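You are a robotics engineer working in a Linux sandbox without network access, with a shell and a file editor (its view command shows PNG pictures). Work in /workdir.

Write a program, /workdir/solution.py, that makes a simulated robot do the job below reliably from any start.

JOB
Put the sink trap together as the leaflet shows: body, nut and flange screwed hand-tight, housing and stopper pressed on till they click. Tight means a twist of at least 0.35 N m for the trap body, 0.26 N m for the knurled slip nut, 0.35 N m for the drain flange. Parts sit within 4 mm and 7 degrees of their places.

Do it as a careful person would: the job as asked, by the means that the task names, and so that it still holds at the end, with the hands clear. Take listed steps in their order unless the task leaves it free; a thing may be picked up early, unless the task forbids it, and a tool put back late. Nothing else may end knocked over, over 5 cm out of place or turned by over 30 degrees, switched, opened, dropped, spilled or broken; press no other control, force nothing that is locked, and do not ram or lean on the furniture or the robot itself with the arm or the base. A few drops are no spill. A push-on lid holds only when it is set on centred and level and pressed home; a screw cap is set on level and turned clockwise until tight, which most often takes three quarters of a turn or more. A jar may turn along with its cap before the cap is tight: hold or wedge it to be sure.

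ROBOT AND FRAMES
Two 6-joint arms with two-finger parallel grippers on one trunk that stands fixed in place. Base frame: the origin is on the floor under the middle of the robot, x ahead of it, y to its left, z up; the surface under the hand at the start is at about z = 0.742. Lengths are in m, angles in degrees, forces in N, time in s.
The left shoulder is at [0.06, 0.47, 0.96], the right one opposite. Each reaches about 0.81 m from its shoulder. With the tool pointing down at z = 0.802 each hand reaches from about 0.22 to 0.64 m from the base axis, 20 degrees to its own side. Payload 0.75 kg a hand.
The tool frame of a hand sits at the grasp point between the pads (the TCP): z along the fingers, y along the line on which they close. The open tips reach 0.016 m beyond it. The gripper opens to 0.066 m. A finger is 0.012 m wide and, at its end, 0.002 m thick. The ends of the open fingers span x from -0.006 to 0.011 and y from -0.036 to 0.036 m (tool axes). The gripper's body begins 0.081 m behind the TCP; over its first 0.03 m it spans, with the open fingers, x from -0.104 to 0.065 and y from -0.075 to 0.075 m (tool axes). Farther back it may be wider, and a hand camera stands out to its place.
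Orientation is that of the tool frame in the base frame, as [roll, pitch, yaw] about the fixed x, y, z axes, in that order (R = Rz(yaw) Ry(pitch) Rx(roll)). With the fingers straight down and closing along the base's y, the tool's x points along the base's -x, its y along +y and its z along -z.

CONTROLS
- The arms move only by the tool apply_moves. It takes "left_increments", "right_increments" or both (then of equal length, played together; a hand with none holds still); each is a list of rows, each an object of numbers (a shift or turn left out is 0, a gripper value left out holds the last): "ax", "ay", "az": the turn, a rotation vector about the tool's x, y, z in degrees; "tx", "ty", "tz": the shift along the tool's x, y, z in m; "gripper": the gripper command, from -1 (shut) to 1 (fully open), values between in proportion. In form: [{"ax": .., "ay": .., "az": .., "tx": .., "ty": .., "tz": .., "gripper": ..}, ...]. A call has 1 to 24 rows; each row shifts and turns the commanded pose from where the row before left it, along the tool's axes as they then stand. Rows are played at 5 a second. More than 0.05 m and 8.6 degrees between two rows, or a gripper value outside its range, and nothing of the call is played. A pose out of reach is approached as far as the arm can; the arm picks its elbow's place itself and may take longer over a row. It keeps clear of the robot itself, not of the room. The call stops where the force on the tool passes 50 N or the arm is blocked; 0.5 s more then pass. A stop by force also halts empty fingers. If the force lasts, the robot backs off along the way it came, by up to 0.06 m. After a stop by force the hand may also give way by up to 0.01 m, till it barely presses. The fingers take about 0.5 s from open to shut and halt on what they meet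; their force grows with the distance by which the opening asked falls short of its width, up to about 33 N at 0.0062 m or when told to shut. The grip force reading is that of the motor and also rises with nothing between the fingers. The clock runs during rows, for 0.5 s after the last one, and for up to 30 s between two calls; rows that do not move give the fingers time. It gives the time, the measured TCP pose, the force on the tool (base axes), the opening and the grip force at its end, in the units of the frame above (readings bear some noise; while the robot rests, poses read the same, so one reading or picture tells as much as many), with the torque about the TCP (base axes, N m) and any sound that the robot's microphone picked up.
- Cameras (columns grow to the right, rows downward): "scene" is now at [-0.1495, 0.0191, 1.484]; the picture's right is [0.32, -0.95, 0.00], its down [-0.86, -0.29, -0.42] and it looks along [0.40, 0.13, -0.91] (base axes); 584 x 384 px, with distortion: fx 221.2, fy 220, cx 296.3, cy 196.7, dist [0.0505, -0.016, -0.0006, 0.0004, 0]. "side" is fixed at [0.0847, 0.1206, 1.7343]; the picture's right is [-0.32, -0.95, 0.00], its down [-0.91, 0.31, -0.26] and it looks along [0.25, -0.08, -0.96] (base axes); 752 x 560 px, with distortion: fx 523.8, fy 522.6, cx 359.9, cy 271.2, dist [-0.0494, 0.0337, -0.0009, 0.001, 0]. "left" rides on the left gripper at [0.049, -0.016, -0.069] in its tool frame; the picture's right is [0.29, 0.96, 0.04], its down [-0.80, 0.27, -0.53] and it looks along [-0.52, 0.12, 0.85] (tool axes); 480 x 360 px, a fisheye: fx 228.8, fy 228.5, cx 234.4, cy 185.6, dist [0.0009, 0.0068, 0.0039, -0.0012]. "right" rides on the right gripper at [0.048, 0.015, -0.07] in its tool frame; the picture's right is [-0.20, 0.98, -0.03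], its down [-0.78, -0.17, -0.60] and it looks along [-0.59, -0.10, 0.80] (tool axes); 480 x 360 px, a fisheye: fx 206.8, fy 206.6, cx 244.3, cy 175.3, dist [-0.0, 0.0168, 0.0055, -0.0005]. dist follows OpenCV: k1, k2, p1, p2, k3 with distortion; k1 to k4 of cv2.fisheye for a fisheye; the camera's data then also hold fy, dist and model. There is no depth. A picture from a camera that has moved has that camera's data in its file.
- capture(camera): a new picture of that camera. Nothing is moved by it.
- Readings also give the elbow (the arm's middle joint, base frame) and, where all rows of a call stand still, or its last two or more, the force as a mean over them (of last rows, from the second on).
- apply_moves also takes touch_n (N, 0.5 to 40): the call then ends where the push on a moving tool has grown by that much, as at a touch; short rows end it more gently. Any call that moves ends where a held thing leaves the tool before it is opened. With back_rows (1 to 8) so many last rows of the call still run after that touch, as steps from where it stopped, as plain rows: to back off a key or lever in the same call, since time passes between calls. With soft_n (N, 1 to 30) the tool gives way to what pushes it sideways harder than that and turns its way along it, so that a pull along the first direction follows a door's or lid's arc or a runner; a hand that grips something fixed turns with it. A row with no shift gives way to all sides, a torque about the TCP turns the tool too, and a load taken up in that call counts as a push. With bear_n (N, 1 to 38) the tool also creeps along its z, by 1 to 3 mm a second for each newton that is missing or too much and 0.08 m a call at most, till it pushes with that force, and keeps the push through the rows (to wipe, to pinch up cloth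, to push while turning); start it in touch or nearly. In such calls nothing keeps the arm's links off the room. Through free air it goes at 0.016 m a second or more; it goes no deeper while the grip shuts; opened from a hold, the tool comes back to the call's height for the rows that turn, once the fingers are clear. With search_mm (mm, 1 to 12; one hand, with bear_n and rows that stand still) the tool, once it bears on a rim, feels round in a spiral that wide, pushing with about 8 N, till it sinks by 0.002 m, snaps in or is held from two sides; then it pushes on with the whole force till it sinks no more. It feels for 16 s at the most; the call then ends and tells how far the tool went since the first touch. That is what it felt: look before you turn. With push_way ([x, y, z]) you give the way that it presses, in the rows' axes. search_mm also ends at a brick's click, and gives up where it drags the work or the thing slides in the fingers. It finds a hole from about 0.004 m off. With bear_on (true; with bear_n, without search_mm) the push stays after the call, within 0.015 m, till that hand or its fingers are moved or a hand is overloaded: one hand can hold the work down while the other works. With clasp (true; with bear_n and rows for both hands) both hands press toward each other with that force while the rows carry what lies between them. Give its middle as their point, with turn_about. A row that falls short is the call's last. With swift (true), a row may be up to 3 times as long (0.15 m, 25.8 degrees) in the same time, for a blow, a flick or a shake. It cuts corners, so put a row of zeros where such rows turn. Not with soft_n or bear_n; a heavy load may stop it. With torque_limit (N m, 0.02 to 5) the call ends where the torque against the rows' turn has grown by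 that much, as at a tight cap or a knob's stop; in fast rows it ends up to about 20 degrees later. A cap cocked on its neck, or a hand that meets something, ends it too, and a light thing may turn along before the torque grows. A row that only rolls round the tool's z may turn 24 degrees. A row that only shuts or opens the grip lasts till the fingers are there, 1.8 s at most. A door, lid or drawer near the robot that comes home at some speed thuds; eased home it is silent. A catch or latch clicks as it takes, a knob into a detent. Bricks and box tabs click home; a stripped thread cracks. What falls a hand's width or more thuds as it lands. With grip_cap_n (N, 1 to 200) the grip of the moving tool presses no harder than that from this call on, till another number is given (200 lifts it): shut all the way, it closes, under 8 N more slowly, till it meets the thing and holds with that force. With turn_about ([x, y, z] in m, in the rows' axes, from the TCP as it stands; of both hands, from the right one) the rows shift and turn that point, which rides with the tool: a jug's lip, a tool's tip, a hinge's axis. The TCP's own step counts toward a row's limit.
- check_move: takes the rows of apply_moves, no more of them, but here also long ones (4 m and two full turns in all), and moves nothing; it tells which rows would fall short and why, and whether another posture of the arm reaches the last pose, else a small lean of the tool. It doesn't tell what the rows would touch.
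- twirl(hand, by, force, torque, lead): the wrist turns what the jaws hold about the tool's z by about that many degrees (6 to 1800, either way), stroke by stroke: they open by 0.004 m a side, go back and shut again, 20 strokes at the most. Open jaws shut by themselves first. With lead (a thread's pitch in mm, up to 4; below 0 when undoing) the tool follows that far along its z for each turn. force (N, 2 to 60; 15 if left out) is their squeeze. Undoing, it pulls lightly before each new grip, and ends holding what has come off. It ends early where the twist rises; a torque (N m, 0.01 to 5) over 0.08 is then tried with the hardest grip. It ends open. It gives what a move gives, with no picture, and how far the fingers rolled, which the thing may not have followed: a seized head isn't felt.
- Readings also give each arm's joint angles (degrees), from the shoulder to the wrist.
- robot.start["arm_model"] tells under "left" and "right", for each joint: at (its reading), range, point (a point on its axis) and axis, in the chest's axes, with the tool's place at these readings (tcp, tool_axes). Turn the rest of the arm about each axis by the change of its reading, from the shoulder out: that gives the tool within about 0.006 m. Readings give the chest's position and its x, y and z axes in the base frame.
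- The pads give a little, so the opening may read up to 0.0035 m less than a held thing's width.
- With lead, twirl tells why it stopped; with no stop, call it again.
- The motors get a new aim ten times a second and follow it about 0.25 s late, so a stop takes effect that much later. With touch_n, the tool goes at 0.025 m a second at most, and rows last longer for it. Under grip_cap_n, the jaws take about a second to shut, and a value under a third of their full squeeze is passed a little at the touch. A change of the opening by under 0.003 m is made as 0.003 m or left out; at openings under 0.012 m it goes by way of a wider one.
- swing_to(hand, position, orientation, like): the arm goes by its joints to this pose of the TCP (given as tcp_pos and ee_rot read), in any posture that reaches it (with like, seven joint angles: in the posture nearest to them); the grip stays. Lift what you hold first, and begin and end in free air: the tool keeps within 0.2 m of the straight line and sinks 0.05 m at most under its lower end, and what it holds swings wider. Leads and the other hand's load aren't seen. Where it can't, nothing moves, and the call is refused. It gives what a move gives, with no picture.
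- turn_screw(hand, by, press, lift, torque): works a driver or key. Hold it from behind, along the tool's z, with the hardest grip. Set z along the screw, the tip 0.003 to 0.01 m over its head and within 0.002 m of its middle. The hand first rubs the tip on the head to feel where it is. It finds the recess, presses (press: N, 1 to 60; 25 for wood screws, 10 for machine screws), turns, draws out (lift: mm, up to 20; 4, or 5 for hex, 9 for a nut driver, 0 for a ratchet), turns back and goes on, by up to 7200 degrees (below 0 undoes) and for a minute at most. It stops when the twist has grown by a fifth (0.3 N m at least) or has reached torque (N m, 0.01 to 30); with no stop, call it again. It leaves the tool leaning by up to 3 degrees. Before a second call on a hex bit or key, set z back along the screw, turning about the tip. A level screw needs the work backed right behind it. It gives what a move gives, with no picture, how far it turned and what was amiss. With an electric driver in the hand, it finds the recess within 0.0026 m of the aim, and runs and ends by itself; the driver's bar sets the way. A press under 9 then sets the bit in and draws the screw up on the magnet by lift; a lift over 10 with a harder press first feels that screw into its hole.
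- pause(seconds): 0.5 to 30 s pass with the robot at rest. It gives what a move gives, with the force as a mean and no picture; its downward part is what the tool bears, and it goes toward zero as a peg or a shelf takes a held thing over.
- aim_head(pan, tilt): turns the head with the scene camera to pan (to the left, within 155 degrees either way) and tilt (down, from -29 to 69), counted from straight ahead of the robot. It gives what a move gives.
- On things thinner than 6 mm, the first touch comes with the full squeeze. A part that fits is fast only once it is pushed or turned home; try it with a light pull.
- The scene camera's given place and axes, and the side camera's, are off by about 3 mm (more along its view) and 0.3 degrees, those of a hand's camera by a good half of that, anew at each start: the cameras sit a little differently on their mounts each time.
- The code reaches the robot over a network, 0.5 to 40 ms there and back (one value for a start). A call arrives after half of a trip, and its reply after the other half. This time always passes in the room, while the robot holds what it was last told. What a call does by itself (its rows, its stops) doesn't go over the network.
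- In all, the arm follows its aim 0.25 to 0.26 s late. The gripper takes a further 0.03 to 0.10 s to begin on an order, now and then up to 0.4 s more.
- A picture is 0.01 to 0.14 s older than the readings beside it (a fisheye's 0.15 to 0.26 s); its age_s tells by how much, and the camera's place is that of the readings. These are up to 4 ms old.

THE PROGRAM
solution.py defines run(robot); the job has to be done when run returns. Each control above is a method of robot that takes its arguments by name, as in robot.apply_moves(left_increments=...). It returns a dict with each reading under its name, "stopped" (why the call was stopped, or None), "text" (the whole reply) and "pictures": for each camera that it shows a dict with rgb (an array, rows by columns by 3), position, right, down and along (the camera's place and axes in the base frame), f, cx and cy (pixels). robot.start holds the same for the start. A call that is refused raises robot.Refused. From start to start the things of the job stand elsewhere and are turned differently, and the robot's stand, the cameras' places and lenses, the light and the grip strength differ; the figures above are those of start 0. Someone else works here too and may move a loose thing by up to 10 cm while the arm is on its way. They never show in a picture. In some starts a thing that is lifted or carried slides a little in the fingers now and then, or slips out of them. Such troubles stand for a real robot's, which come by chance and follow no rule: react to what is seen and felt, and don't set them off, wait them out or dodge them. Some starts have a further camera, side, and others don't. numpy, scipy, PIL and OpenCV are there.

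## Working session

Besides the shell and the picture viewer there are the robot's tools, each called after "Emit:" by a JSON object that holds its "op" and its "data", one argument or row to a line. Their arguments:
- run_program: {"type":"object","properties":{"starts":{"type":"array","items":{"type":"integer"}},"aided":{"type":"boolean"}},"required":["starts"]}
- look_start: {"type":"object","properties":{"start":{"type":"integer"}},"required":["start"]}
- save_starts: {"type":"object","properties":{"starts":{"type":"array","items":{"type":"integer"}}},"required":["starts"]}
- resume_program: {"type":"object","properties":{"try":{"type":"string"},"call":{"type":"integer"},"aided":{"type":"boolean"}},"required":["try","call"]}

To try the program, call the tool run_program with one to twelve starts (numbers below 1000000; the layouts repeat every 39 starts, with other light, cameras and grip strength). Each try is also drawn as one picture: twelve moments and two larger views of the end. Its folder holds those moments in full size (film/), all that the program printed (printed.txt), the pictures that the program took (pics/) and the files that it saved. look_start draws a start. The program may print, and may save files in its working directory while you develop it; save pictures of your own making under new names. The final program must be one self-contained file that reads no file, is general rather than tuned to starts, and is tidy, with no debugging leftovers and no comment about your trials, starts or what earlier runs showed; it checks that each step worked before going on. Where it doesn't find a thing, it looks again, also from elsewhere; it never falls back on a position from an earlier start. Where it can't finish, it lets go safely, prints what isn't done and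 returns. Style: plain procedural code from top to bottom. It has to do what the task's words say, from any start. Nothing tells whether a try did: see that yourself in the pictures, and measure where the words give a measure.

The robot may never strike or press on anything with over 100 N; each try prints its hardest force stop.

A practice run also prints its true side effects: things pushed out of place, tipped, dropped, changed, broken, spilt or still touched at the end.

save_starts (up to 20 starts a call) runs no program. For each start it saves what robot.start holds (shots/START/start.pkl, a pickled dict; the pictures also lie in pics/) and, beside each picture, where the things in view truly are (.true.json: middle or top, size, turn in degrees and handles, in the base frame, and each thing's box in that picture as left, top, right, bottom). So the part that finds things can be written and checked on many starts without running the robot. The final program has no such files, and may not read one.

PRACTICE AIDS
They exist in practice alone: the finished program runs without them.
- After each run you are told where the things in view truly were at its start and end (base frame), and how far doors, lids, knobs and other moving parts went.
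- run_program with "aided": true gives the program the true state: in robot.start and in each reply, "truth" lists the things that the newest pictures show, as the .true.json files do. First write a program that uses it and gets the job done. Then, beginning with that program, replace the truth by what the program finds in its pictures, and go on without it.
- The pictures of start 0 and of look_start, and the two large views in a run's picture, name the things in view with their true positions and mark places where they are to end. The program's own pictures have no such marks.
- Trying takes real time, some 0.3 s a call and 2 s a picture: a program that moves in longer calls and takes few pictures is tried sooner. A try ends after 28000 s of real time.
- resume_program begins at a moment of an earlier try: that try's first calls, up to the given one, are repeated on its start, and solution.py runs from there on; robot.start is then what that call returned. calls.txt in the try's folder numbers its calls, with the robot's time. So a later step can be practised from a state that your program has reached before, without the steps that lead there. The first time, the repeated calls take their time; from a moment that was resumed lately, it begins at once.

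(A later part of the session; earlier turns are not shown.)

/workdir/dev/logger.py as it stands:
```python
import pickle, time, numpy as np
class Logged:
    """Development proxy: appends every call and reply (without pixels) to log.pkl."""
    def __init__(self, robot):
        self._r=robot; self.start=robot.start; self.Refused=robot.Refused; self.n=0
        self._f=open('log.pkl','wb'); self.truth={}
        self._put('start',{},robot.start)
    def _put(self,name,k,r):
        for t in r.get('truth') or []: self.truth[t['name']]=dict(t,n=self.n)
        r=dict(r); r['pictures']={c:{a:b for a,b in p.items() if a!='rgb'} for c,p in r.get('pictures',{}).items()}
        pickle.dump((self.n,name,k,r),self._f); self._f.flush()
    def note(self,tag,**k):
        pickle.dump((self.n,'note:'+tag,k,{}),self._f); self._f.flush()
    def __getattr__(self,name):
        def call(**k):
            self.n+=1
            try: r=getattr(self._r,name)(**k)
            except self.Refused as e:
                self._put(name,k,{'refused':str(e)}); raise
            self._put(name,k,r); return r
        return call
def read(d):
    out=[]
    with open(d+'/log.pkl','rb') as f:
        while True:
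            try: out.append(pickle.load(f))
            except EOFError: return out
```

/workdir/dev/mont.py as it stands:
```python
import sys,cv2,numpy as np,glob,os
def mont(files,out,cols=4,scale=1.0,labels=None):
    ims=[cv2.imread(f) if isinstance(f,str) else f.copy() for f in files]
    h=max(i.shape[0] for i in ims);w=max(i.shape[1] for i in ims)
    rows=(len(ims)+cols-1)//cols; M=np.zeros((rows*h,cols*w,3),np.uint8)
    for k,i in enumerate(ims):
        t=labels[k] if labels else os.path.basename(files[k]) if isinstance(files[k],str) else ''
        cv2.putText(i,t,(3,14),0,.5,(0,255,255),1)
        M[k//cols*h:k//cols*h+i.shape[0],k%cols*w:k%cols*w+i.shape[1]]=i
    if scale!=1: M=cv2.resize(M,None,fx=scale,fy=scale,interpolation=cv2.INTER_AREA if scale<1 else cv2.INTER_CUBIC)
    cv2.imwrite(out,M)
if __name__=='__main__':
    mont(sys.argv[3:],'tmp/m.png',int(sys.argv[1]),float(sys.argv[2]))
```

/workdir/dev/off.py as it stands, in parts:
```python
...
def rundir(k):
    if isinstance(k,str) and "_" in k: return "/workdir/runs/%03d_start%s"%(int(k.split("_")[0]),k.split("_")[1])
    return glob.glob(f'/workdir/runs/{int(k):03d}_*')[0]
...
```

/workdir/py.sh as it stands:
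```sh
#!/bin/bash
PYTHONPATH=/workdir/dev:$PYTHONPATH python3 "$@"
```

```bash
cd /workdir; awk '$1>=244' runs/033_start10/trace.txt | grep -v ' down ' | cut -c1-170 | grep -v '^  true'
```

```text
244 ===== take body left 20.0 315.0 300.0 1.18 | z 83.1 gap 50.8 F [ 1.10 -0.80 -1.90] Mz -0.02 
247 fit body x1  score 0.34 moved [ 0.86  0.24 -0.09] tilt [ 0.04 -0.01] z -1.4 | err [ 1.46  0.77 -0.11] ttilt 0 yaw -31.0
263 shut w 41.9 | z 45.7 gap 39.0 F [-0.34  0.50  2.52] Mz -0.02 
265 fit body x1 held score 0.37 moved [ 0.57 -0.37 -1.57] tilt [ 1.34 -0.67] z 12.8 | err [ 1.97  0.54 -1.28] ttilt 1 yaw -31.0
265 fit body x1 held score 0.38 moved [ 0.38 -0.82 -1.76] tilt [ 1.81 -0.25] z 12.6 | err [ 2.02  0.31 -1.47] ttilt 1 yaw -31.0
269 fit body x1 held score 0.43 moved [-0.08  0.03 -0.01] tilt [ 3.98 -4.28] z 63.7 | err [ 1.36 -0.36  1.29] ttilt 10 yaw -41.0
269 fit body x1 held score 0.43 moved [-0.09  0.05 -0.01] tilt [ 4.00 -4.30] z 63.7 | err [ 1.36 -0.36  1.29] ttilt 10 yaw -41.0
269 fit cup x1  score 0.57 moved [ 0.30  1.34 -0.08] tilt [ 0.00  0.00] z -0.7 | err [ 0.51 -0.08  0.48] ttilt 0 yaw -94.0
269 fit cup x1  score 0.58 moved [ 0.03  0.01 -0.08] tilt [ 0.00  0.00] z -0.8 | err [ 0.54 -0.07  0.40] ttilt 0 yaw -94.0
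278 fit body x1 held score 0.48 moved [-0.10  0.20  0.01] tilt [ 0.05 -0.37] z 54.5 | err [ 1.13 -0.79  0.38] ttilt 1 yaw -46.0
278 fit body x1 held score 0.48 moved [-0.08  0.23 -0.00] tilt [ 0.02 -0.41] z 54.5 | err [ 1.13 -0.78  0.37] ttilt 1 yaw -46.0
283 rests -0.64 | z 96.3 gap 39.0 F [ 0.40  0.50  3.70] Mz 0.02 
290 fit body x1  score 0.40 moved [ 0.42 -0.91 -0.17] tilt [-0.00  0.00] z 48.3 | err [ 0.65 -1.56  0.82] ttilt 0 yaw -46.0
290 fit body x1  score 0.43 moved [ 0.07 -0.02 -1.36] tilt [ 0.00  0.00] z 47.0 | err [ 0.72 -1.59 -0.54] ttilt 0 yaw -46.0
306 reached 93.23 | z 91.9 gap 56.0 F [ 0.00 -0.60  1.40] Mz 0.01 
307 shut w 41.9 | z 92.0 gap 40.1 F [-1.06  1.55  2.86] Mz -0.03 
308 bear 8 | z 91.6 gap 40.1 F [-0.12  0.87 13.55] Mz -0.02 
309 roll -110.6 0.25 [ 349.22   54.01] | z 91.4 gap 40.1 F [  0.50   0.90  13.00] Mz 0.04 
310 roll -65.89 0.54 [ 349.43   54.10] | z 91.2 gap 40.1 F [  0.00   0.50  13.90] Mz 0.09 
311 roll -20.83 0.47 [ 349.84   53.23] | z 90.6 gap 40.1 F [ 0.70 -1.80 12.50] Mz 0.04 
312 roll 23.89 0.76 [ 349.34   52.53] | z 90.5 gap 40.1 F [  0.20   0.30  12.70] Mz 0.05 
313 roll 68.91 0.74 [ 348.83   52.94] | z 90.3 gap 40.1 F [ 3.00 -2.90 15.60] Mz 0.04 
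314 roll 113.99 0.66 [ 348.81   53.18] | z 90.1 gap 40.1 F [ 1.30 -0.70 11.30] Mz 0.05 
315 roll 155.31 0.35 [ 349.23   52.99] | z 89.7 gap 40.1 F [ 0.70 -1.50 11.00] Mz 0.02 
316 bear 0 | z 89.8 gap 40.1 F [-1.13  0.91  0.52] Mz 0.00 
324 fit body x1  score 0.43 moved [ 0.20  0.10  0.04] tilt [ 0.00 -0.00] z 45.3 | err [ 0.86 -0.91 -0.31] ttilt 0 yaw 4.0
324 fit body x1  score 0.42 moved [ 0.01 -0.01  0.16] tilt [ 0.00 -0.00] z 45.4 | err [ 0.87 -0.92 -0.15] ttilt 0 yaw 4.0
339 reached 91.7 | z 91.2 gap 56.0 F [ 0.50  1.40  2.10] Mz -0.02 
340 shut w 41.9 | z 90.3 gap 40.0 F [-1.40  2.77  1.71] Mz -0.02 
341 bear 8 | z 90.1 gap 40.0 F [ 1.69 -1.50 12.11] Mz 0.02 
342 roll -110.71 0.32 [ 349.92   53.93] | z 89.8 gap 40.0 F [ 0.00 -0.20 12.80] Mz 0.03 
343 roll -65.91 0.52 [ 350.03   53.53] | z 89.5 gap 39.9 F [-0.60 -0.40 10.00] Mz 0.04 
344 roll -20.95 0.56 [ 349.54   52.83] | z 89.3 gap 39.9 F [ 1.80 -2.30 10.20] Mz 0.07 
345 roll 24.2 0.4 [ 349.03   52.74] | z 88.8 gap 39.9 F [ 2.30 -4.40 14.50] Mz 0.04 
346 roll 68.96 0.64 [ 348.14   52.55] | z 88.7 gap 39.9 F [ 2.50 -4.20 14.40] Mz 0.03 
347 roll 113.92 0.69 [ 348.22   52.94] | z 88.4 gap 39.9 F [ 0.90 -1.40 10.40] Mz 0.05 
348 roll 155.28 0.42 [ 348.53   53.45] | z 87.8 gap 39.9 F [ 0.50 -1.00 11.80] Mz 0.08 
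349 bear 0 | z 87.9 gap 39.9 F [ 1.81 -2.71  2.21] Mz -0.03 
357 fit body x1  score 0.41 moved [ 0.38 -0.21 -0.00] tilt [ 0.00 -0.00] z 43.7 | err [ 0.74 -1.08  0.05] ttilt 0 yaw 53.0
357 fit body x1  score 0.41 moved [ 0.07 -0.03  0.01] tilt [ 0.00 -0.00] z 43.7 | err [ 0.81 -1.11  0.05] ttilt 0 yaw 53.0
372 reached 89.98 | z 87.8 gap 55.9 F [-0.50 -0.10  0.90] Mz -0.01 
373 shut w 41.9 | z 88.9 gap 39.0 F [ 0.28 -0.70  3.53] Mz -0.05 
374 bear 8 | z 88.0 gap 39.0 F [  0.27   1.36  15.26] Mz 0.01 
375 roll -110.81 0.43 [ 349.19   54.22] | z 87.8 gap 39.0 F [ 1.40 -1.40 17.10] Mz 0.08 
376 roll -66.01 0.63 [ 349.41   53.82] | z 87.7 gap 39.0 F [  0.60   0.90  13.80] Mz 0.02 
377 roll -20.79 0.41 [ 349.12   53.13] | z 87.5 gap 39.0 F [ 1.00 -2.10 11.40] Mz 0.02 
378 roll 24.17 0.46 [ 348.24   52.44] | z 87.2 gap 39.0 F [ 1.20 -2.10 11.40] Mz 0.09 
379 roll 69.18 0.44 [ 347.43   52.45] | z 86.6 gap 39.0 F [  0.50   0.20  13.10] Mz 0.06 
380 roll 114.29 0.34 [ 347.22   52.93] | z 86.2 gap 39.0 F [ 1.60 -2.60 12.20] Mz 0.11 
381 roll 154.79 0.55 [ 347.62   53.53] | z 86.2 gap 39.0 F [-0.20  1.40 12.30] Mz 0.06 
382 bear 0 | z 86.3 gap 39.0 F [-1.00  1.38  3.41] Mz -0.06 
390 fit body x2  score 0.39 moved [ 0.80 -0.25 -0.00] tilt [ 0.00  0.00] z 42.0 | err [ 0.42 -1.14  0.25] ttilt 0 yaw 104.0
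390 fit body x1  score 0.40 moved [-0.10  0.00 -0.08] tilt [ 0.00 -0.00] z 41.9 | err [ 0.31 -1.14  0.17] ttilt 0 yaw 104.0
412 reached 88.18 | z 88.0 gap 56.0 F [-0.50 -0.70  1.00] Mz -0.02 
413 shut w 41.9 | z 87.8 gap 40.1 F [-0.58  1.34  1.30] Mz -0.01 
421 fit body x2  score 0.47 moved [-1.69 -0.76  0.06] tilt [ 0.71 -1.11] z 113.7 | err [-0.59 -1.14 -0.72] ttilt 1 yaw 104.0
421 fit cup x1  score 0.38 moved [ 1.39  2.16  0.79] tilt [ 0.00 -0.00] z 71.8 | err [ 0.79  1.18  1.32] ttilt 1 yaw -98.0
431 shut w 56.5 | z 101.4 gap 55.4 F [-1.43 -2.64  3.03] Mz 0.01 
432 bear 0 | z 100.8 gap 55.0 F [-4.88 -6.11  8.76] Mz 0.10 
433 tighten -149.03 0.44 -0.06 | z 159.6 gap 40.1 F [  6.40  -2.20 -10.90] Mz 0.07 
434 tighten -142.23 0.64 -0.07 | z 159.6 gap 40.1 F [  6.70  -2.60 -12.30] Mz 0.04 
435 tighten -135.18 0.59 -0.09 | z 159.6 gap 40.1 F [  3.00   2.10 -13.70] Mz 0.08 
436 tighten -128.34 0.74 -0.08 | z 159.7 gap 40.1 F [  6.50  -2.10 -11.50] Mz 0.04 
437 tighten -120.91 0.31 -0.03 | z 159.9 gap 40.1 F [  5.80  -2.60 -10.90] Mz 0.02 
438 tighten -113.92 0.33 -0.04 | z 159.1 gap 40.1 F [  6.70  -5.00 -10.90] Mz 0.08 
439 tighten -107.1 0.51 -0.02 | z 158.8 gap 40.1 F [  6.30  -3.70 -11.90] Mz 0.05 
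440 tighten -100.5 0.9 -0.16 | z 158.8 gap 40.1 F [  6.10  -3.50 -11.50] Mz 0.10 
441 tighten -93.63 1.04 -0.08 | z 158.9 gap 39.9 F [  5.50  -4.40 -10.40] Mz 0.12 
442 tighten -87.63 2.04 -0.26 | z 159.1 gap 39.0 F [ 4.70 -4.60 -9.90] Mz 0.26 
443 tighten -86.32 2.73 -0.39 | z 159.2 gap 39.0 F [  5.10  -3.50 -10.50] Mz 0.39 
444 tighten -84.83 3.24 -0.36 | z 159.3 gap 39.0 F [ 5.10 -5.30 -9.10] Mz 0.47 
445 tighten -82.9 3.31 -0.5 | z 159.7 gap 39.0 F [  2.40   0.20 -13.40] Mz 0.52 
446 tighten -81.29 3.7 -0.53 | z 159.7 gap 39.2 F [ 5.70 -6.20 -8.40] Mz 0.60 
447 tighten -80.7 3.61 -0.53 | z 159.7 gap 39.3 F [  3.00  -3.10 -10.30] Mz 0.58 
448 bear 0 | z 158.6 gap 39.2 F [ 2.07 -2.92 -6.31] Mz 0.04 
467 fit body x2  score 0.38 moved [ 8.58  6.41 -0.05] tilt [ 0.00 -0.00] z 41.8 | err [ 1.22 -1.34  0.04] ttilt 0 yaw 42.0
467 fit body x1  score 0.39 moved [ 0.07 -0.02 -0.33] tilt [ 0.00  0.00] z 41.5 | err [ 1.29 -1.36 -0.30] ttilt 0 yaw 42.0
467 ===== take pipe left 10.0 270.0 300.0 0.69 | z 128.3 gap 66.0 F [ 3.50 -5.60 -0.50] Mz 0.05 
473 fit pipe x1  score 0.38 moved [ 0.79 -0.00 -0.01] tilt [ 0.01  0.01] z -0.4 | err [ 0.93 -0.29  0.88] ttilt 0 yaw 126.0
492 shut w 33.5 | z 55.5 gap 32.2 F [-0.90  1.01  6.20] Mz 0.03 
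494 fit pipe x1 held score 0.36 moved [-0.21 -0.77 -0.59] tilt [ 0.88 -0.16] z 19.3 | err [ 1.96 -1.09  0.48] ttilt 1 yaw 127.0
494 fit pipe x1 held score 0.39 moved [-0.63 -1.03 -1.23] tilt [ 1.34 -0.69] z 18.7 | err [ 1.86 -1.72 -0.16] ttilt 1 yaw 127.0
498 fit pipe x1 held score 0.53 moved [-0.19 -0.42 -0.31] tilt [-1.43  4.39] z 110.9 | err [ 2.22 -0.26  1.75] ttilt 35 yaw 167.0
498 fit pipe x1 held score 0.53 moved [-0.23 -0.45 -0.34] tilt [-1.38  4.39] z 110.9 | err [ 2.22 -0.30  1.74] ttilt 35 yaw 167.0
498 fit body x2  score 0.41 moved [ 0.80  1.33  0.15] tilt [ 0.00  0.00] z 41.6 | err [ 2.09 -0.03 -0.14] ttilt 0 yaw 42.0
498 fit body x1  score 0.45 moved [-0.15  0.03  0.16] tilt [ 0.00  0.00] z 41.8 | err [ 1.94  0.00  0.01] ttilt 0 yaw 42.0
508 fit pipe x1 held score 0.47 moved [ 0.08  0.25 -0.30] tilt [-0.01 -0.42] z 99.7 | err [ 2.93 -1.26  0.59] ttilt 1 yaw 157.0
508 fit pipe x1 held score 0.47 moved [ 0.10  0.33 -0.37] tilt [ 0.01 -0.53] z 99.6 | err [ 2.95 -1.26  0.53] ttilt 1 yaw 157.0
521 rests -1.17 | z 122.6 gap 32.2 F [-1.80  0.60  5.30] Mz 0.02 
523 ===== take washer left 0.0 345.0 345.0 0.54 | z 162.5 gap 47.2 F [ 0.60 -0.40 -2.60] Mz -0.02 
528 fit washer x1  score 0.65 moved [-0.32  1.04 -0.04] tilt [ 0.00  0.00] z 6.7 | err [-1.12  0.37  0.11] ttilt 0 yaw 71.0
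540 shut w 2.9 | z 8.1 gap 2.7 F [ 0.57 -0.46  2.96] Mz 0.03 
542 fit washer x1 held score 0.60 moved [ 0.86  1.27  0.13] tilt [ 0.97  0.42] z 28.2 | err [-0.63  1.04 -0.37] ttilt 0 yaw 71.0
542 fit washer x1 held score 0.61 moved [ 0.61  1.71  1.41] tilt [ 0.49 -0.47] z 29.4 | err [-0.91  1.43  0.91] ttilt 0 yaw 71.0
546 fit washer x1 held score 0.54 moved [-0.03  0.30  0.27] tilt [ 0.79 -1.13] z 156.2 | err [ 2.52  0.75  1.33] ttilt 45 yaw 32.0
546 fit washer x1 held score 0.55 moved [ 0.09  0.70  1.49] tilt [-0.68 -1.50] z 157.4 | err [ 2.09  1.76  1.98] ttilt 45 yaw 32.0
546 fit pipe x2  score 0.08 moved [ 8.19 -5.78 -0.02] tilt [ 0.00 -0.00] z 66.5 | err [ 171.27   71.29  802.87] ttilt 90 yaw -7.0
546 fit pipe x1  score 0.13 moved [ 0.00 -0.01 -0.01] tilt [ 0.00 -0.00] z 66.5 | err [ 171.28   71.28  802.85] ttilt 90 yaw -7.0
FAILED washer the pipe doesn't show where it was
```

View /workdir/runs/033_start10/film.png

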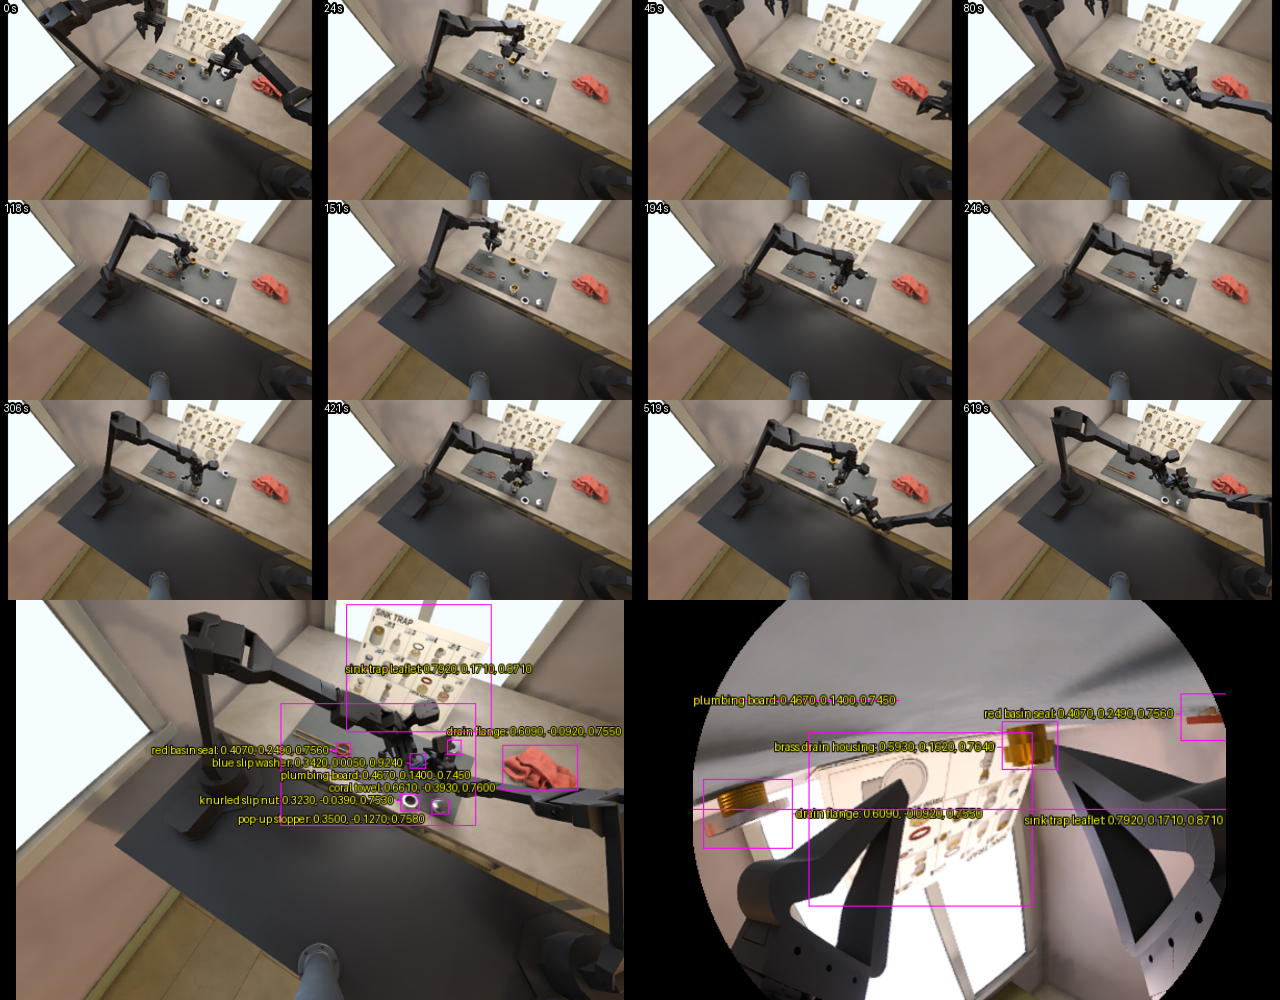

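```bash
cd /workdir && cat > tmp/j2.py <<'EOF'
from off import *
k,hand,a,b=sys.argv[1],sys.argv[2],int(sys.argv[3]),int(sys.argv[4])
for n,name,kw,r in read(rundir(k)):
    if a<=n<=b and (kw.get(hand+'_increments') or kw.get('hand')==hand):
        print(n,name,len(kw.get(hand+'_increments',[])),'t',r['t'],r[hand+'_joint angles'],r[hand+'_tcp_pos'],r[hand+'_wrist_force'],r['stopped'] or '', r.get('heard') or '', '|', r['text'].split('\n')[0][:200])
EOF
./py.sh tmp/j2.py 33_10 right 414 420;  ./py.sh tmp/j2.py 33_10 right 448 560
```

```text
415 apply_moves 1 t 459.2 [4.7, 0.0, 0.0, 84.8, -0.1, 90.1, -0.2] [0.4352, -0.4396, 1.0885] [0.3, 0.0, -0.9]   | t: 459.2
416 apply_moves 24 t 464.6 [54.5, 37.4, 0.0, 128.8, -0.6, -66.4, 0.6] [0.3476, -0.063, 0.8375] [0.6, 1.3, 2.1]   | t: 464.6
417 apply_moves 9 t 465.8 [58.7, 40.6, 0.0, 132.7, -0.8, -80.2, 0.8] [0.3042, -0.0626, 0.8409] [1.0, 0.8, 2.4]   | t: 465.8
418 apply_moves 8 t 467.9 [59.4, 43.5, 0.0, 121.8, -0.2, -72.8, 0.3] [0.327, -0.0176, 0.8382] [-1.1, -2.2, 1.8]   | t: 467.9
420 apply_moves 7 t 469.9 [59.7, 45.9, 0.0, 114.0, -1.1, -67.3, 0.4] [0.3399, 0.0145, 0.8355] [0.2, -0.5, -1.8]   | t: 469.9
449 apply_moves 1 t 495.8 [61.8, 45.2, 0.0, 104.4, 2.0, -55.6, -1.5] [0.3516, 0.061, 0.8566] [0.5, 0.7, 0.4]   | t: 495.8
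450 apply_moves 21 t 500.5 [61.1, 35.9, 0.0, 131.6, 2.3, -69.3, -1.0] [0.3013, -0.0474, 0.847] [1.3, 1.8, -4.3]   | t: 500.5
468 apply_moves 24 t 526.6 [38.6, 25.8, 0.0, 108.0, 32.7, -3.7, -32.4] [0.4958, -0.1311, 0.8665] [0.0, 0.5, -2.7]   | t: 526.6
469 apply_moves 6 t 527.6 [37.3, 22.9, 0.0, 110.4, 46.9, -1.8, -46.3] [0.4908, -0.1477, 0.874] [2.2, 2.3, -3.8]   | t: 527.6
524 apply_moves 24 t 589.5 [52.7, 68.4, 0.0, 49.6, -22.9, -22.4, 12.2] [0.4981, 0.1541, 0.8492] [2.1, -0.6, 15.8]   | t: 589.5
525 apply_moves 9 t 591.8 [48.0, 53.9, 0.0, 86.4, 3.5, -28.2, -4.2] [0.5018, 0.0124, 0.7824] [4.0, 3.8, -3.8]  thud, thud, thud, thud | t: 591.8
```

```bash
cd /workdir && awk '$1>=380' runs/033_start5/trace.txt | grep -v '^  true' | awk '!/ down / || $1>440' | cut -c1-170 ; echo; grep -E 'felt|rests' runs/033_start*/trace.txt | cut -c1-120;  awk '$1>=290' runs/033_start1/trace.txt | grep -v ' down ' | cut -c1-150 | grep -v '^  true'
```

```text
387 fit body x2  score 0.35 moved [ 0.83 -0.41 -0.03] tilt [ 0.00  0.00] z 42.4 | err [ 0.54  0.47 -0.72] ttilt 0 yaw -134.0
387 fit body x1  score 0.36 moved [ 0.01 -0.01 -0.22] tilt [ 0.00  0.00] z 42.2 | err [ 0.56  0.47 -0.95] ttilt 0 yaw -134.0
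401 reached 88.35 | z 86.3 gap 53.0 F [-1.10 -0.10  0.50] Mz 0.00 
402 shut w 38.6 | z 87.9 gap 35.7 F [-1.37 -1.80  5.56] Mz -0.05 
410 fit body x2  score 0.41 moved [-1.81  0.87 -0.10] tilt [ 0.37  0.62] z 103.7 | err [-2.44  1.79 -0.66] ttilt 1 yaw -134.0
410 fit cup x1  score 0.38 moved [-0.27 -0.30 -0.40] tilt [ 0.00  0.00] z 60.4 | err [-1.96  2.02 -0.30] ttilt 1 yaw -60.0
421 shut w 52.1 | z 75.9 gap 51.3 F [-1.48  3.11  2.05] Mz 0.08 
422 bear 0 | z 75.6 gap 51.3 F [-3.82  1.93  4.37] Mz -0.10 
423 tighten -148.48 0.15 -0.09 | z 150.4 gap 35.9 F [  3.90   0.40 -10.30] Mz 0.01 
424 tighten -141.76 0.43 -0.1 | z 150.4 gap 35.9 F [  2.10  -1.30 -10.80] Mz 0.02 
425 tighten -134.85 0.52 -0.1 | z 150.4 gap 35.9 F [  3.00   0.40 -10.10] Mz 0.04 
426 tighten -127.88 0.56 -0.07 | z 150.7 gap 35.9 F [  3.40   1.50 -10.10] Mz 0.06 
427 tighten -120.8 0.47 -0.1 | z 150.7 gap 35.9 F [ 3.10  0.60 -9.40] Mz 0.07 
428 tighten -113.8 0.47 -0.08 | z 150.7 gap 35.7 F [  4.20   1.90 -10.50] Mz 0.06 
429 tighten -106.48 0.15 -0.11 | z 150.6 gap 35.9 F [ 3.40  1.40 -9.70] Mz 0.04 
430 tighten -100.18 0.85 -0.13 | z 150.7 gap 35.9 F [  2.80   1.30 -10.60] Mz 0.08 
431 tighten -92.88 0.55 -0.17 | z 150.8 gap 35.7 F [ 5.40  2.40 -9.00] Mz 0.05 
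432 tighten -86.15 0.82 -0.09 | z 151.3 gap 35.9 F [  3.70   0.70 -11.50] Mz 0.12 
433 tighten -79.18 0.85 -0.09 | z 151.7 gap 35.9 F [  2.40   0.20 -10.00] Mz 0.09 
434 tighten -72.25 0.92 -0.13 | z 151.9 gap 35.9 F [  2.10   1.10 -10.50] Mz 0.11 
435 tighten -65.37 1.04 -0.1 | z 151.8 gap 35.9 F [ 3.50  2.00 -9.20] Mz 0.10 
436 tighten -58.21 0.89 -0.17 | z 151.6 gap 35.9 F [  3.50   1.30 -10.00] Mz 0.11 
437 tighten -51.2 0.87 -0.12 | z 152.0 gap 35.9 F [  3.60   1.00 -10.90] Mz 0.09 
438 tighten -43.99 0.66 -0.11 | z 152.1 gap 35.9 F [  3.70   1.20 -10.60] Mz 0.08 
439 tighten -37.21 0.88 -0.16 | z 152.5 gap 35.9 F [ 4.60  0.70 -9.30] Mz 0.08 
440 tighten -29.89 0.56 -0.11 | z 152.5 gap 35.9 F [ 3.70 -1.00 -9.50] Mz 0.04 
441 tighten -22.89 0.56 -0.11 | z 152.3 gap 35.9 F [ 4.80  0.60 -9.00] Mz 0.09 
442 tighten -16.06 0.73 -0.12 | z 152.3 gap 35.9 F [ 3.80  0.20 -9.10] Mz 0.06 
443 tighten -10.4 2.07 -0.3 | z 152.4 gap 35.9 F [ 5.40  1.00 -7.60] Mz 0.30 
444 tighten -8.81 2.48 -0.37 | z 152.5 gap 35.9 F [ 5.90  1.50 -6.10] Mz 0.36 
445 tighten -7.31 2.98 -0.44 | z 152.5 gap 35.9 F [ 6.00  1.90 -7.10] Mz 0.46 
446 tighten -6.07 3.74 -0.48 | z 152.2 gap 35.9 F [ 7.00  3.50 -5.70] Mz 0.48 
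447 tighten -4.27 3.94 -0.52 | z 151.9 gap 36.0 F [ 6.20  3.20 -4.40] Mz 0.59 
448 tighten -3.87 4.04 -0.53 | z 152.0 gap 36.0 F [ 5.40  2.40 -5.80] Mz 0.60 
449 bear 0 | z 152.0 gap 36.0 F [ 0.73  0.15 -4.68] Mz -0.03 
454   down want 2.0 miss [-1.37 -1.18  7.40] push 0.0 | z 99.7 gap 35.7 F [ 0.40 -0.90 -1.50] Mz 0.02 
455   down want 2.0 miss [-0.64 -2.06  3.41] push 0.0 | z 95.6 gap 35.7 F [-1.20 -0.90 -2.10] Mz 0.03 
456   down want 2.0 miss [-0.49 -1.97  1.49] push 0.0 | z 93.6 gap 35.7 F [-1.00 -0.20 -2.50] Mz 0.02 
457   down want 1.5 miss [-0.83 -1.67 -0.50] push 0.0 | z 91.5 gap 35.7 F [-0.60 -1.40 -3.40] Mz 0.02 
458   down want 2.0 miss [-0.94 -1.67 11.30] push 1.8 | z 91.3 gap 35.7 F [-1.60 -2.60  1.90] Mz -0.02 
459   down want 2.0 miss [-0.53 -0.61 11.38] push 3.9 | z 91.4 gap 35.9 F [-2.10 -3.30  4.90] Mz 0.03 
466 fit body x2  score 0.10 moved [ 8.76  7.82  0.01] tilt [ 0.00  0.00] z 42.0 | err [ -5.04 -14.32  -0.18] ttilt 0 yaw 77.0
466 fit body x1  score 0.11 moved [ 0.20 -0.34 -0.39] tilt [ 0.00  0.00] z 41.6 | err [ -4.84 -14.66  -0.57] ttilt 0 yaw 77.0
FAILED body the body doesn't show where it was

runs/033_start1/trace.txt:179 rests 0.86 | z 52.4 gap 10.6 F [ 0.00 -0.90  9.30] Mz 0.04 
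runs/033_start1/trace.txt:221 rests 0.33 | z 52.6 gap 2.0 F [-1.00  3.20  5.20] Mz -0.01 
runs/033_start1/trace.txt:252 ring felt 0.86 | z 42.6 gap 45.9 F [  2.00   2.60  14.50] Mz -0.01 
runs/033_start1/trace.txt:291 rests 0.52 | z 95.6 gap 36.3 F [-1.10 -0.70  7.00] Mz 0.07 
runs/033_start10/trace.txt:174 rests 0.84 | z 50.3 gap 12.2 F [-1.20  1.40  8.30] Mz -0.02 
runs/033_start10/trace.txt:216 rests 0.32 | z 51.6 gap 3.2 F [-1.60  2.40  7.50] Mz 0.08 
runs/033_start10/trace.txt:243 ring felt 0.39 | z 42.5 gap 50.9 F [-0.60  1.50  6.90] Mz -0.03 
runs/033_start10/trace.txt:283 rests -0.64 | z 96.3 gap 39.0 F [ 0.40  0.50  3.70] Mz 0.02 
runs/033_start10/trace.txt:521 rests -1.17 | z 122.6 gap 32.2 F [-1.80  0.60  5.30] Mz 0.02 
runs/033_start5/trace.txt:174 rests 0.15 | z 50.4 gap 10.9 F [-0.30 -1.10 13.00] Mz 0.05 
runs/033_start5/trace.txt:216 rests -0.15 | z 53.4 gap 1.9 F [-2.50  6.60  6.00] Mz -0.01 
runs/033_start5/trace.txt:244 ring felt 0.88 | z 43.0 gap 47.1 F [-0.20 -1.00 11.70] Mz 0.01 
runs/033_start5/trace.txt:283 rests -0.86 | z 94.1 gap 35.9 F [-0.90 -2.60  5.50] Mz 0.02 
291 rests 0.52 | z 95.6 gap 36.3 F [-1.10 -0.70  7.00] Mz 0.07 
298 fit body x1  score 0.42 moved [ 0.36 -0.98  0.09] tilt [ 0.00  0.00] z 48.3 | err [-0.52 -1.29 -1.05] ttilt 0 yaw -155.0
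298 fit body x1  score 0.42 moved [-0.02  0.00  0.77] tilt [ 0.00  0.00] z 49.1 | err [-0.54 -1.29 -0.28] ttilt 0 yaw -155.0
313 reached 95.61 | z 93.4 gap 52.1 F [ 0.20  1.00  1.80] Mz 0.00 
314 shut w 38.1 | z 93.3 gap 36.3 F [-0.59 -1.47  2.82] Mz 0.00 
315 bear 8 | z 93.0 gap 36.3 F [-1.39 -1.34 13.69] Mz 0.00 
316 roll -110.88 0.67 [376.45 -61.96] | z 92.8 gap 36.3 F [-2.50 -1.40 14.30] Mz 0.04 
317 roll -65.8 0.59 [376.46 -61.76] | z 92.7 gap 36.3 F [ 0.30 -0.60 13.90] Mz 0.07 
318 roll -20.99 0.78 [376.93 -61.67] | z 92.4 gap 36.3 F [  2.80   2.70  15.10] Mz 0.08 
319 roll 24.32 0.47 [377.33 -62.25] | z 92.1 gap 36.3 F [  1.30   1.30  11.10] Mz 0.02 
320 roll 69.03 0.76 [377.74 -62.87] | z 91.8 gap 36.3 F [ 0.80 -0.20 12.90] Mz 0.02 
321 roll 113.81 0.98 [377.35 -63.28] | z 91.6 gap 36.3 F [  2.90   2.50  11.60] Mz 0.05 
322 roll 155.13 0.85 [376.84 -63.19] | z 91.2 gap 36.3 F [-1.50 -0.20 11.70] Mz 0.07 
323 bear 0 | z 91.5 gap 36.3 F [ 0.34  1.10  3.56] Mz -0.03 
331 fit body x2  score 0.41 moved [ 0.08  0.82  0.02] tilt [-0.00 -0.00] z 47.4 | err [-0.16 -1.75  0.10] ttilt 0 yaw -106.0
331 fit body x1  score 0.42 moved [-0.03 -0.07  0.21] tilt [ 0.00  0.00] z 47.6 | err [-0.18 -1.81  0.31] ttilt 0 yaw -106.0
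346 reached 94.11 | z 93.4 gap 52.1 F [-0.30 -0.30  2.10] Mz 0.04 
347 shut w 38.1 | z 92.9 gap 35.6 F [ 0.41  0.07  3.08] Mz 0.06 
348 bear 8 | z 91.1 gap 35.3 F [-0.64 -0.91 13.57] Mz 0.01 
349 roll -110.78 0.39 [377.77 -62.58] | z 90.8 gap 35.3 F [-1.90 -2.50 13.10] Mz 0.04 
350 roll -66.08 0.69 [377.69 -62.69] | z 90.7 gap 35.3 F [-1.50 -1.00 13.60] Mz 0.05 
351 roll -21.09 0.7 [377.27 -62.62] | z 90.4 gap 35.3 F [-1.60 -3.40 13.30] Mz 0.09 
352 roll 23.99 0.62 [376.74 -62.15] | z 90.2 gap 35.3 F [-0.80 -1.60 13.40] Mz 0.02 
353 roll 69.01 0.6 [376.75 -61.72] | z 89.9 gap 35.3 F [-1.50 -2.00 13.80] Mz 0.07 
354 roll 113.93 0.68 [376.86 -61.81] | z 89.7 gap 35.3 F [  1.70   0.60  12.00] Mz 0.03 
355 roll 154.8 0.88 [377.04 -61.80] | z 89.5 gap 35.3 F [  1.10   1.20  10.70] Mz 0.06 
356 bear 0 | z 89.8 gap 35.3 F [ 1.60  1.82  4.30] Mz 0.01 
364 fit body x2  score 0.40 moved [-0.60 -1.12  0.05] tilt [ 0.00  0.00] z 46.0 | err [ 0.00 -1.16  0.72] ttilt 0 yaw -60.0
364 fit body x1  score 0.41 moved [ 0.02 -0.00  0.35] tilt [ 0.00  0.00] z 46.3 | err [ 0.02 -1.17  1.07] ttilt 0 yaw -60.0
378 reached 92.75 | z 92.6 gap 52.1 F [ 0.30  1.00  1.50] Mz 0.04 
379 shut w 38.1 | z 92.5 gap 36.3 F [-1.24 -1.03  2.83] Mz 0.01 
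380 bear 8 | z 92.2 gap 36.3 F [-2.33 -2.80 14.70] Mz 0.00 
381 roll -111.34 0.72 [378.13 -62.41] | z 89.9 gap 35.3 F [-0.80 -1.20 12.80] Mz 0.02 
382 roll -66.37 0.75 [377.86 -62.60] | z 89.6 gap 35.3 F [  0.80   1.60  15.30] Mz 0.07 
383 roll -21.37 0.75 [377.35 -62.90] | z 89.4 gap 35.3 F [  0.40   0.50  14.20] Mz 0.06 
384 roll 23.53 0.85 [376.85 -62.61] | z 89.2 gap 35.3 F [-0.10  0.10 11.50] Mz 0.04 
385 roll 68.49 0.89 [376.71 -62.12] | z 88.8 gap 35.3 F [ 0.70  2.00  8.90] Mz 0.08 
386 roll 113.6 0.78 [377.01 -62.01] | z 88.6 gap 35.3 F [  0.40   0.40  10.50] Mz 0.08 
387 roll 154.91 0.87 [377.23 -62.30] | z 88.4 gap 35.3 F [-0.60  0.60  9.70] Mz 0.08 
388 bear 0 | z 88.5 gap 35.3 F [ 1.08  1.33  1.72] Mz 0.00 
396 fit body x2  score 0.39 moved [-0.46 -0.38 -0.02] tilt [-0.00 -0.00] z 44.6 | err [ 0.23 -1.57  0.41] ttilt 0 yaw -3.0
396 fit body x1  score 0.41 moved [ 0.03 -0.03 -0.10] tilt [-0.00  0.00] z 44.5 | err [ 0.26 -1.61  0.31] ttilt 0 yaw -3.0
410 reached 90.92 | z 90.6 gap 52.1 F [-0.10  0.30  1.90] Mz -0.04 
411 shut w 38.1 | z 90.2 gap 36.3 F [-0.78 -0.73  1.54] Mz -0.01 
419 fit body x2  score 0.39 moved [ 1.77 -0.44 -0.11] tilt [ 0.59  0.70] z 104.7 | err [ 2.29 -1.14  0.68] ttilt 1 yaw -3.0
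419 fit cup x1  score 0.43 moved [ 0.06 -0.35  2.11] tilt [ 0.00 -0.00] z 61.5 | err [ 1.56 -1.51  1.66] ttilt 1 yaw 125.0
433 shut w 51.4 | z 77.5 gap 50.5 F [-1.35  2.76  3.19] Mz -0.05 
434 bear 0 | z 77.6 gap 50.2 F [-1.00  0.53  1.77] Mz -0.01 
435 tighten -149.25 0.74 -0.01 | z 151.4 gap 36.3 F [ 0.70  1.20 -9.10] Mz 0.00 
436 tighten -141.88 0.36 -0.05 | z 152.3 gap 36.3 F [-1.00 -1.60 -9.90] Mz 0.02 
437 tighten -135.18 0.67 -0.02 | z 152.4 gap 36.3 F [-0.50  0.10 -9.00] Mz 0.06 
438 tighten -128.08 0.57 -0.03 | z 152.4 gap 36.3 F [ 1.40  1.70 -8.40] Mz 0.03 
439 tighten -121.09 0.57 -0.02 | z 152.4 gap 36.3 F [ 0.40  0.80 -9.10] Mz 0.07 
440 tighten -114.09 0.58 0.01 | z 152.4 gap 36.3 F [ 1.10  1.80 -8.40] Mz 0.08 
441 tighten -107.09 0.57 -0.02 | z 152.5 gap 36.3 F [ 0.80  1.00 -8.60] Mz 0.04 
442 tighten -100.2 0.68 0.0 | z 152.5 gap 36.3 F [ 0.50  1.10 -8.00] Mz 0.04 
443 tighten -93.27 0.75 0.0 | z 152.5 gap 36.3 F [ 1.00 -0.20 -8.90] Mz 0.04 
444 tighten -86.17 0.66 -0.02 | z 152.5 gap 36.3 F [ 0.00  0.90 -8.00] Mz 0.03 
445 tighten -79.08 0.56 -0.02 | z 152.5 gap 36.3 F [ 1.00  1.00 -9.60] Mz 0.03 
446 tighten -71.99 0.47 -0.03 | z 152.5 gap 36.3 F [ 2.40  3.90 -7.70] Mz 0.03 
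447 tighten -64.8 0.28 -0.03 | z 152.8 gap 36.3 F [-0.60 -0.20 -9.10] Mz 0.06 
448 tighten -58.28 0.76 -0.02 | z 153.1 gap 36.3 F [ 0.40  0.20 -8.90] Mz 0.07 
449 tighten -51.08 0.56 -0.04 | z 152.9 gap 36.3 F [ 4.30  4.40 -7.40] Mz 0.05 
450 tighten -44.09 0.58 0.01 | z 153.1 gap 36.3 F [-0.70 -0.30 -8.80] Mz 0.03 
451 tighten -37.08 0.56 -0.05 | z 153.1 gap 36.3 F [ 0.40  0.20 -9.20] Mz 0.06 
452 tighten -29.98 0.47 -0.03 | z 153.1 gap 36.3 F [ 1.90  2.80 -8.20] Mz 0.04 
453 tighten -23.18 0.66 -0.04 | z 153.1 gap 36.3 F [ 2.10  1.90 -6.80] Mz 0.06 
454 tighten -16.08 0.56 -0.02 | z 153.1 gap 36.3 F [ 1.50  2.20 -7.30] Mz 0.06 
455 tighten -8.98 0.46 -0.03 | z 153.2 gap 36.3 F [ 0.90  1.80 -8.10] Mz 0.00 
456 tighten -2.28 0.76 0.01 | z 152.9 gap 36.3 F [ 0.30  1.00 -9.30] Mz 0.05 
457 tighten 4.62 0.87 -0.06 | z 152.8 gap 36.3 F [  0.90   0.20 -10.60] Mz 0.07 
458 tighten 11.83 0.66 -0.02 | z 152.9 gap 36.3 F [ 1.80  1.90 -7.20] Mz 0.01 
459 tighten 18.86 0.63 -0.06 | z 152.9 gap 36.3 F [-0.60  1.00 -9.70] Mz 0.03 
460 tighten 25.72 0.76 -0.03 | z 153.6 gap 36.3 F [-1.80 -2.20 -9.90] Mz 0.06 
461 tighten 32.56 0.92 -0.06 | z 153.6 gap 36.3 F [ 1.40  1.90 -8.30] Mz 0.08 
462 tighten 39.65 0.84 -0.08 | z 153.4 gap 36.3 F [ 1.70  2.10 -9.80] Mz 0.05 
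463 tighten 46.83 0.66 -0.04 | z 153.4 gap 36.3 F [ 3.20  3.10 -7.70] Mz 0.05 
464 tighten 53.61 0.88 -0.06 | z 153.4 gap 36.3 F [ 1.40  2.90 -8.60] Mz 0.08 
465 tighten 60.97 0.52 -0.05 | z 153.4 gap 36.3 F [ 0.60  1.50 -8.50] Mz 0.05 
466 tighten 67.62 0.87 -0.04 | z 153.5 gap 36.3 F [-1.80 -1.20 -9.70] Mz 0.07 
467 tighten 74.62 0.86 -0.07 | z 153.3 gap 36.3 F [ 2.70  4.50 -5.40] Mz 0.08 
468 tighten 81.71 0.77 -0.01 | z 153.6 gap 36.3 F [-0.20 -0.20 -7.70] Mz 0.07 
469 tighten 88.75 0.73 -0.07 | z 153.6 gap 36.3 F [ 4.40  4.30 -7.20] Mz 0.06 
470 tighten 95.84 0.65 0.01 | z 153.6 gap 36.3 F [ 0.30  0.30 -9.20] Mz 0.04 
471 tighten 102.93 0.55 -0.05 | z 153.6 gap 36.3 F [ 1.50  2.40 -4.10] Mz 0.05 
472 tighten 109.63 0.86 -0.05 | z 153.6 gap 36.3 F [-0.60 -1.20 -8.90] Mz 0.05 
473 tighten 116.75 0.73 -0.05 | z 153.6 gap 36.3 F [ 1.30  1.90 -6.50] Mz 0.07 
474 tighten 123.73 0.76 -0.05 | z 153.6 gap 36.3 F [-0.50  1.40 -8.50] Mz 0.03 
475 tighten 130.63 0.86 -0.09 | z 153.8 gap 36.3 F [ 4.20  4.50 -4.80] Mz 0.08 
476 tighten 137.53 0.96 -0.03 | z 153.8 gap 36.3 F [ 1.10  0.80 -5.70] Mz 0.08 
477 tighten 144.41 1.07 -0.06 | z 153.8 gap 36.3 F [-0.10 -0.10 -7.30] Mz 0.06 
478 tighten 151.72 0.76 -0.04 | z 153.8 gap 36.3 F [ 3.80  4.90 -6.20] Mz 0.04 
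479 tighten 158.56 0.93 -0.06 | z 153.8 gap 36.3 F [ 2.40  2.50 -7.30] Mz 0.07 
480 bear 0 | z 153.5 gap 36.3 F [ 2.48  2.51 -2.74] Mz -0.02 
501 fit body x2  score 0.41 moved [ 1.89  0.14  0.01] tilt [-0.00 -0.00] z 42.7 | err [-0.15 -0.64  0.65] ttilt 0 yaw 45.0
501 fit body x1  score 0.42 moved [-0.03 -0.04  0.03] tilt [ 0.00 -0.00] z 42.8 | err [-0.19 -0.68  0.69] ttilt 0 yaw 45.0
515 reached 89.21 | z 88.4 gap 52.1 F [ 0.20  1.40  1.60] Mz 0.01 
516 shut w 38.1 | z 88.3 gap 36.0 F [-0.58 -0.42  2.60] Mz 0.00 
523 fit body x2  score 0.36 moved [ 2.17 -0.71 -0.09] tilt [ 0.65  1.00] z 104.0 | err [ 2.59 -1.86  0.93] ttilt 1 yaw 44.0
523 fit cup x1  score 0.47 moved [-1.53  1.35  1.22] tilt [-0.00  0.00] z 61.5 | err [ 0.50 -0.96  1.65] ttilt 1 yaw 126.0
537 shut w 51.4 | z 77.8 gap 50.5 F [-1.77  2.85  2.97] Mz 0.04 
538 bear 0 | z 77.8 gap 50.5 F [ 0.39 -0.98 -0.56] Mz -0.03 
539 tighten -151.2 2.8 -0.32 | z 149.5 gap 35.6 F [ 4.10  5.10 -6.00] Mz 0.39 
540 tighten -150.21 3.82 -0.49 | z 149.5 gap 35.6 F [ 4.20  5.00 -6.20] Mz 0.52 
541 tighten -148.07 3.67 -0.42 | z 149.6 gap 36.0 F [ 3.40  3.50 -6.10] Mz 0.49 
542 tighten -145.4 3.0 -0.39 | z 149.6 gap 36.0 F [ 5.00  5.10 -6.00] Mz 0.45 
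543 tighten -143.07 2.68 -0.32 | z 149.7 gap 36.0 F [ 4.80  3.40 -5.10] Mz 0.42 
544 tighten -138.88 0.49 -0.04 | z 150.4 gap 35.3 F [ 4.60  3.70 -5.60] Mz 0.04 
545 tighten -132.87 1.47 -0.18 | z 151.1 gap 33.7 F [ 4.70  3.70 -5.40] Mz 0.18 
FAILED body the right arm was stopped: stopped in row 2 (right hand): the held thing left the tool; the commanded pose is now the measured one
```

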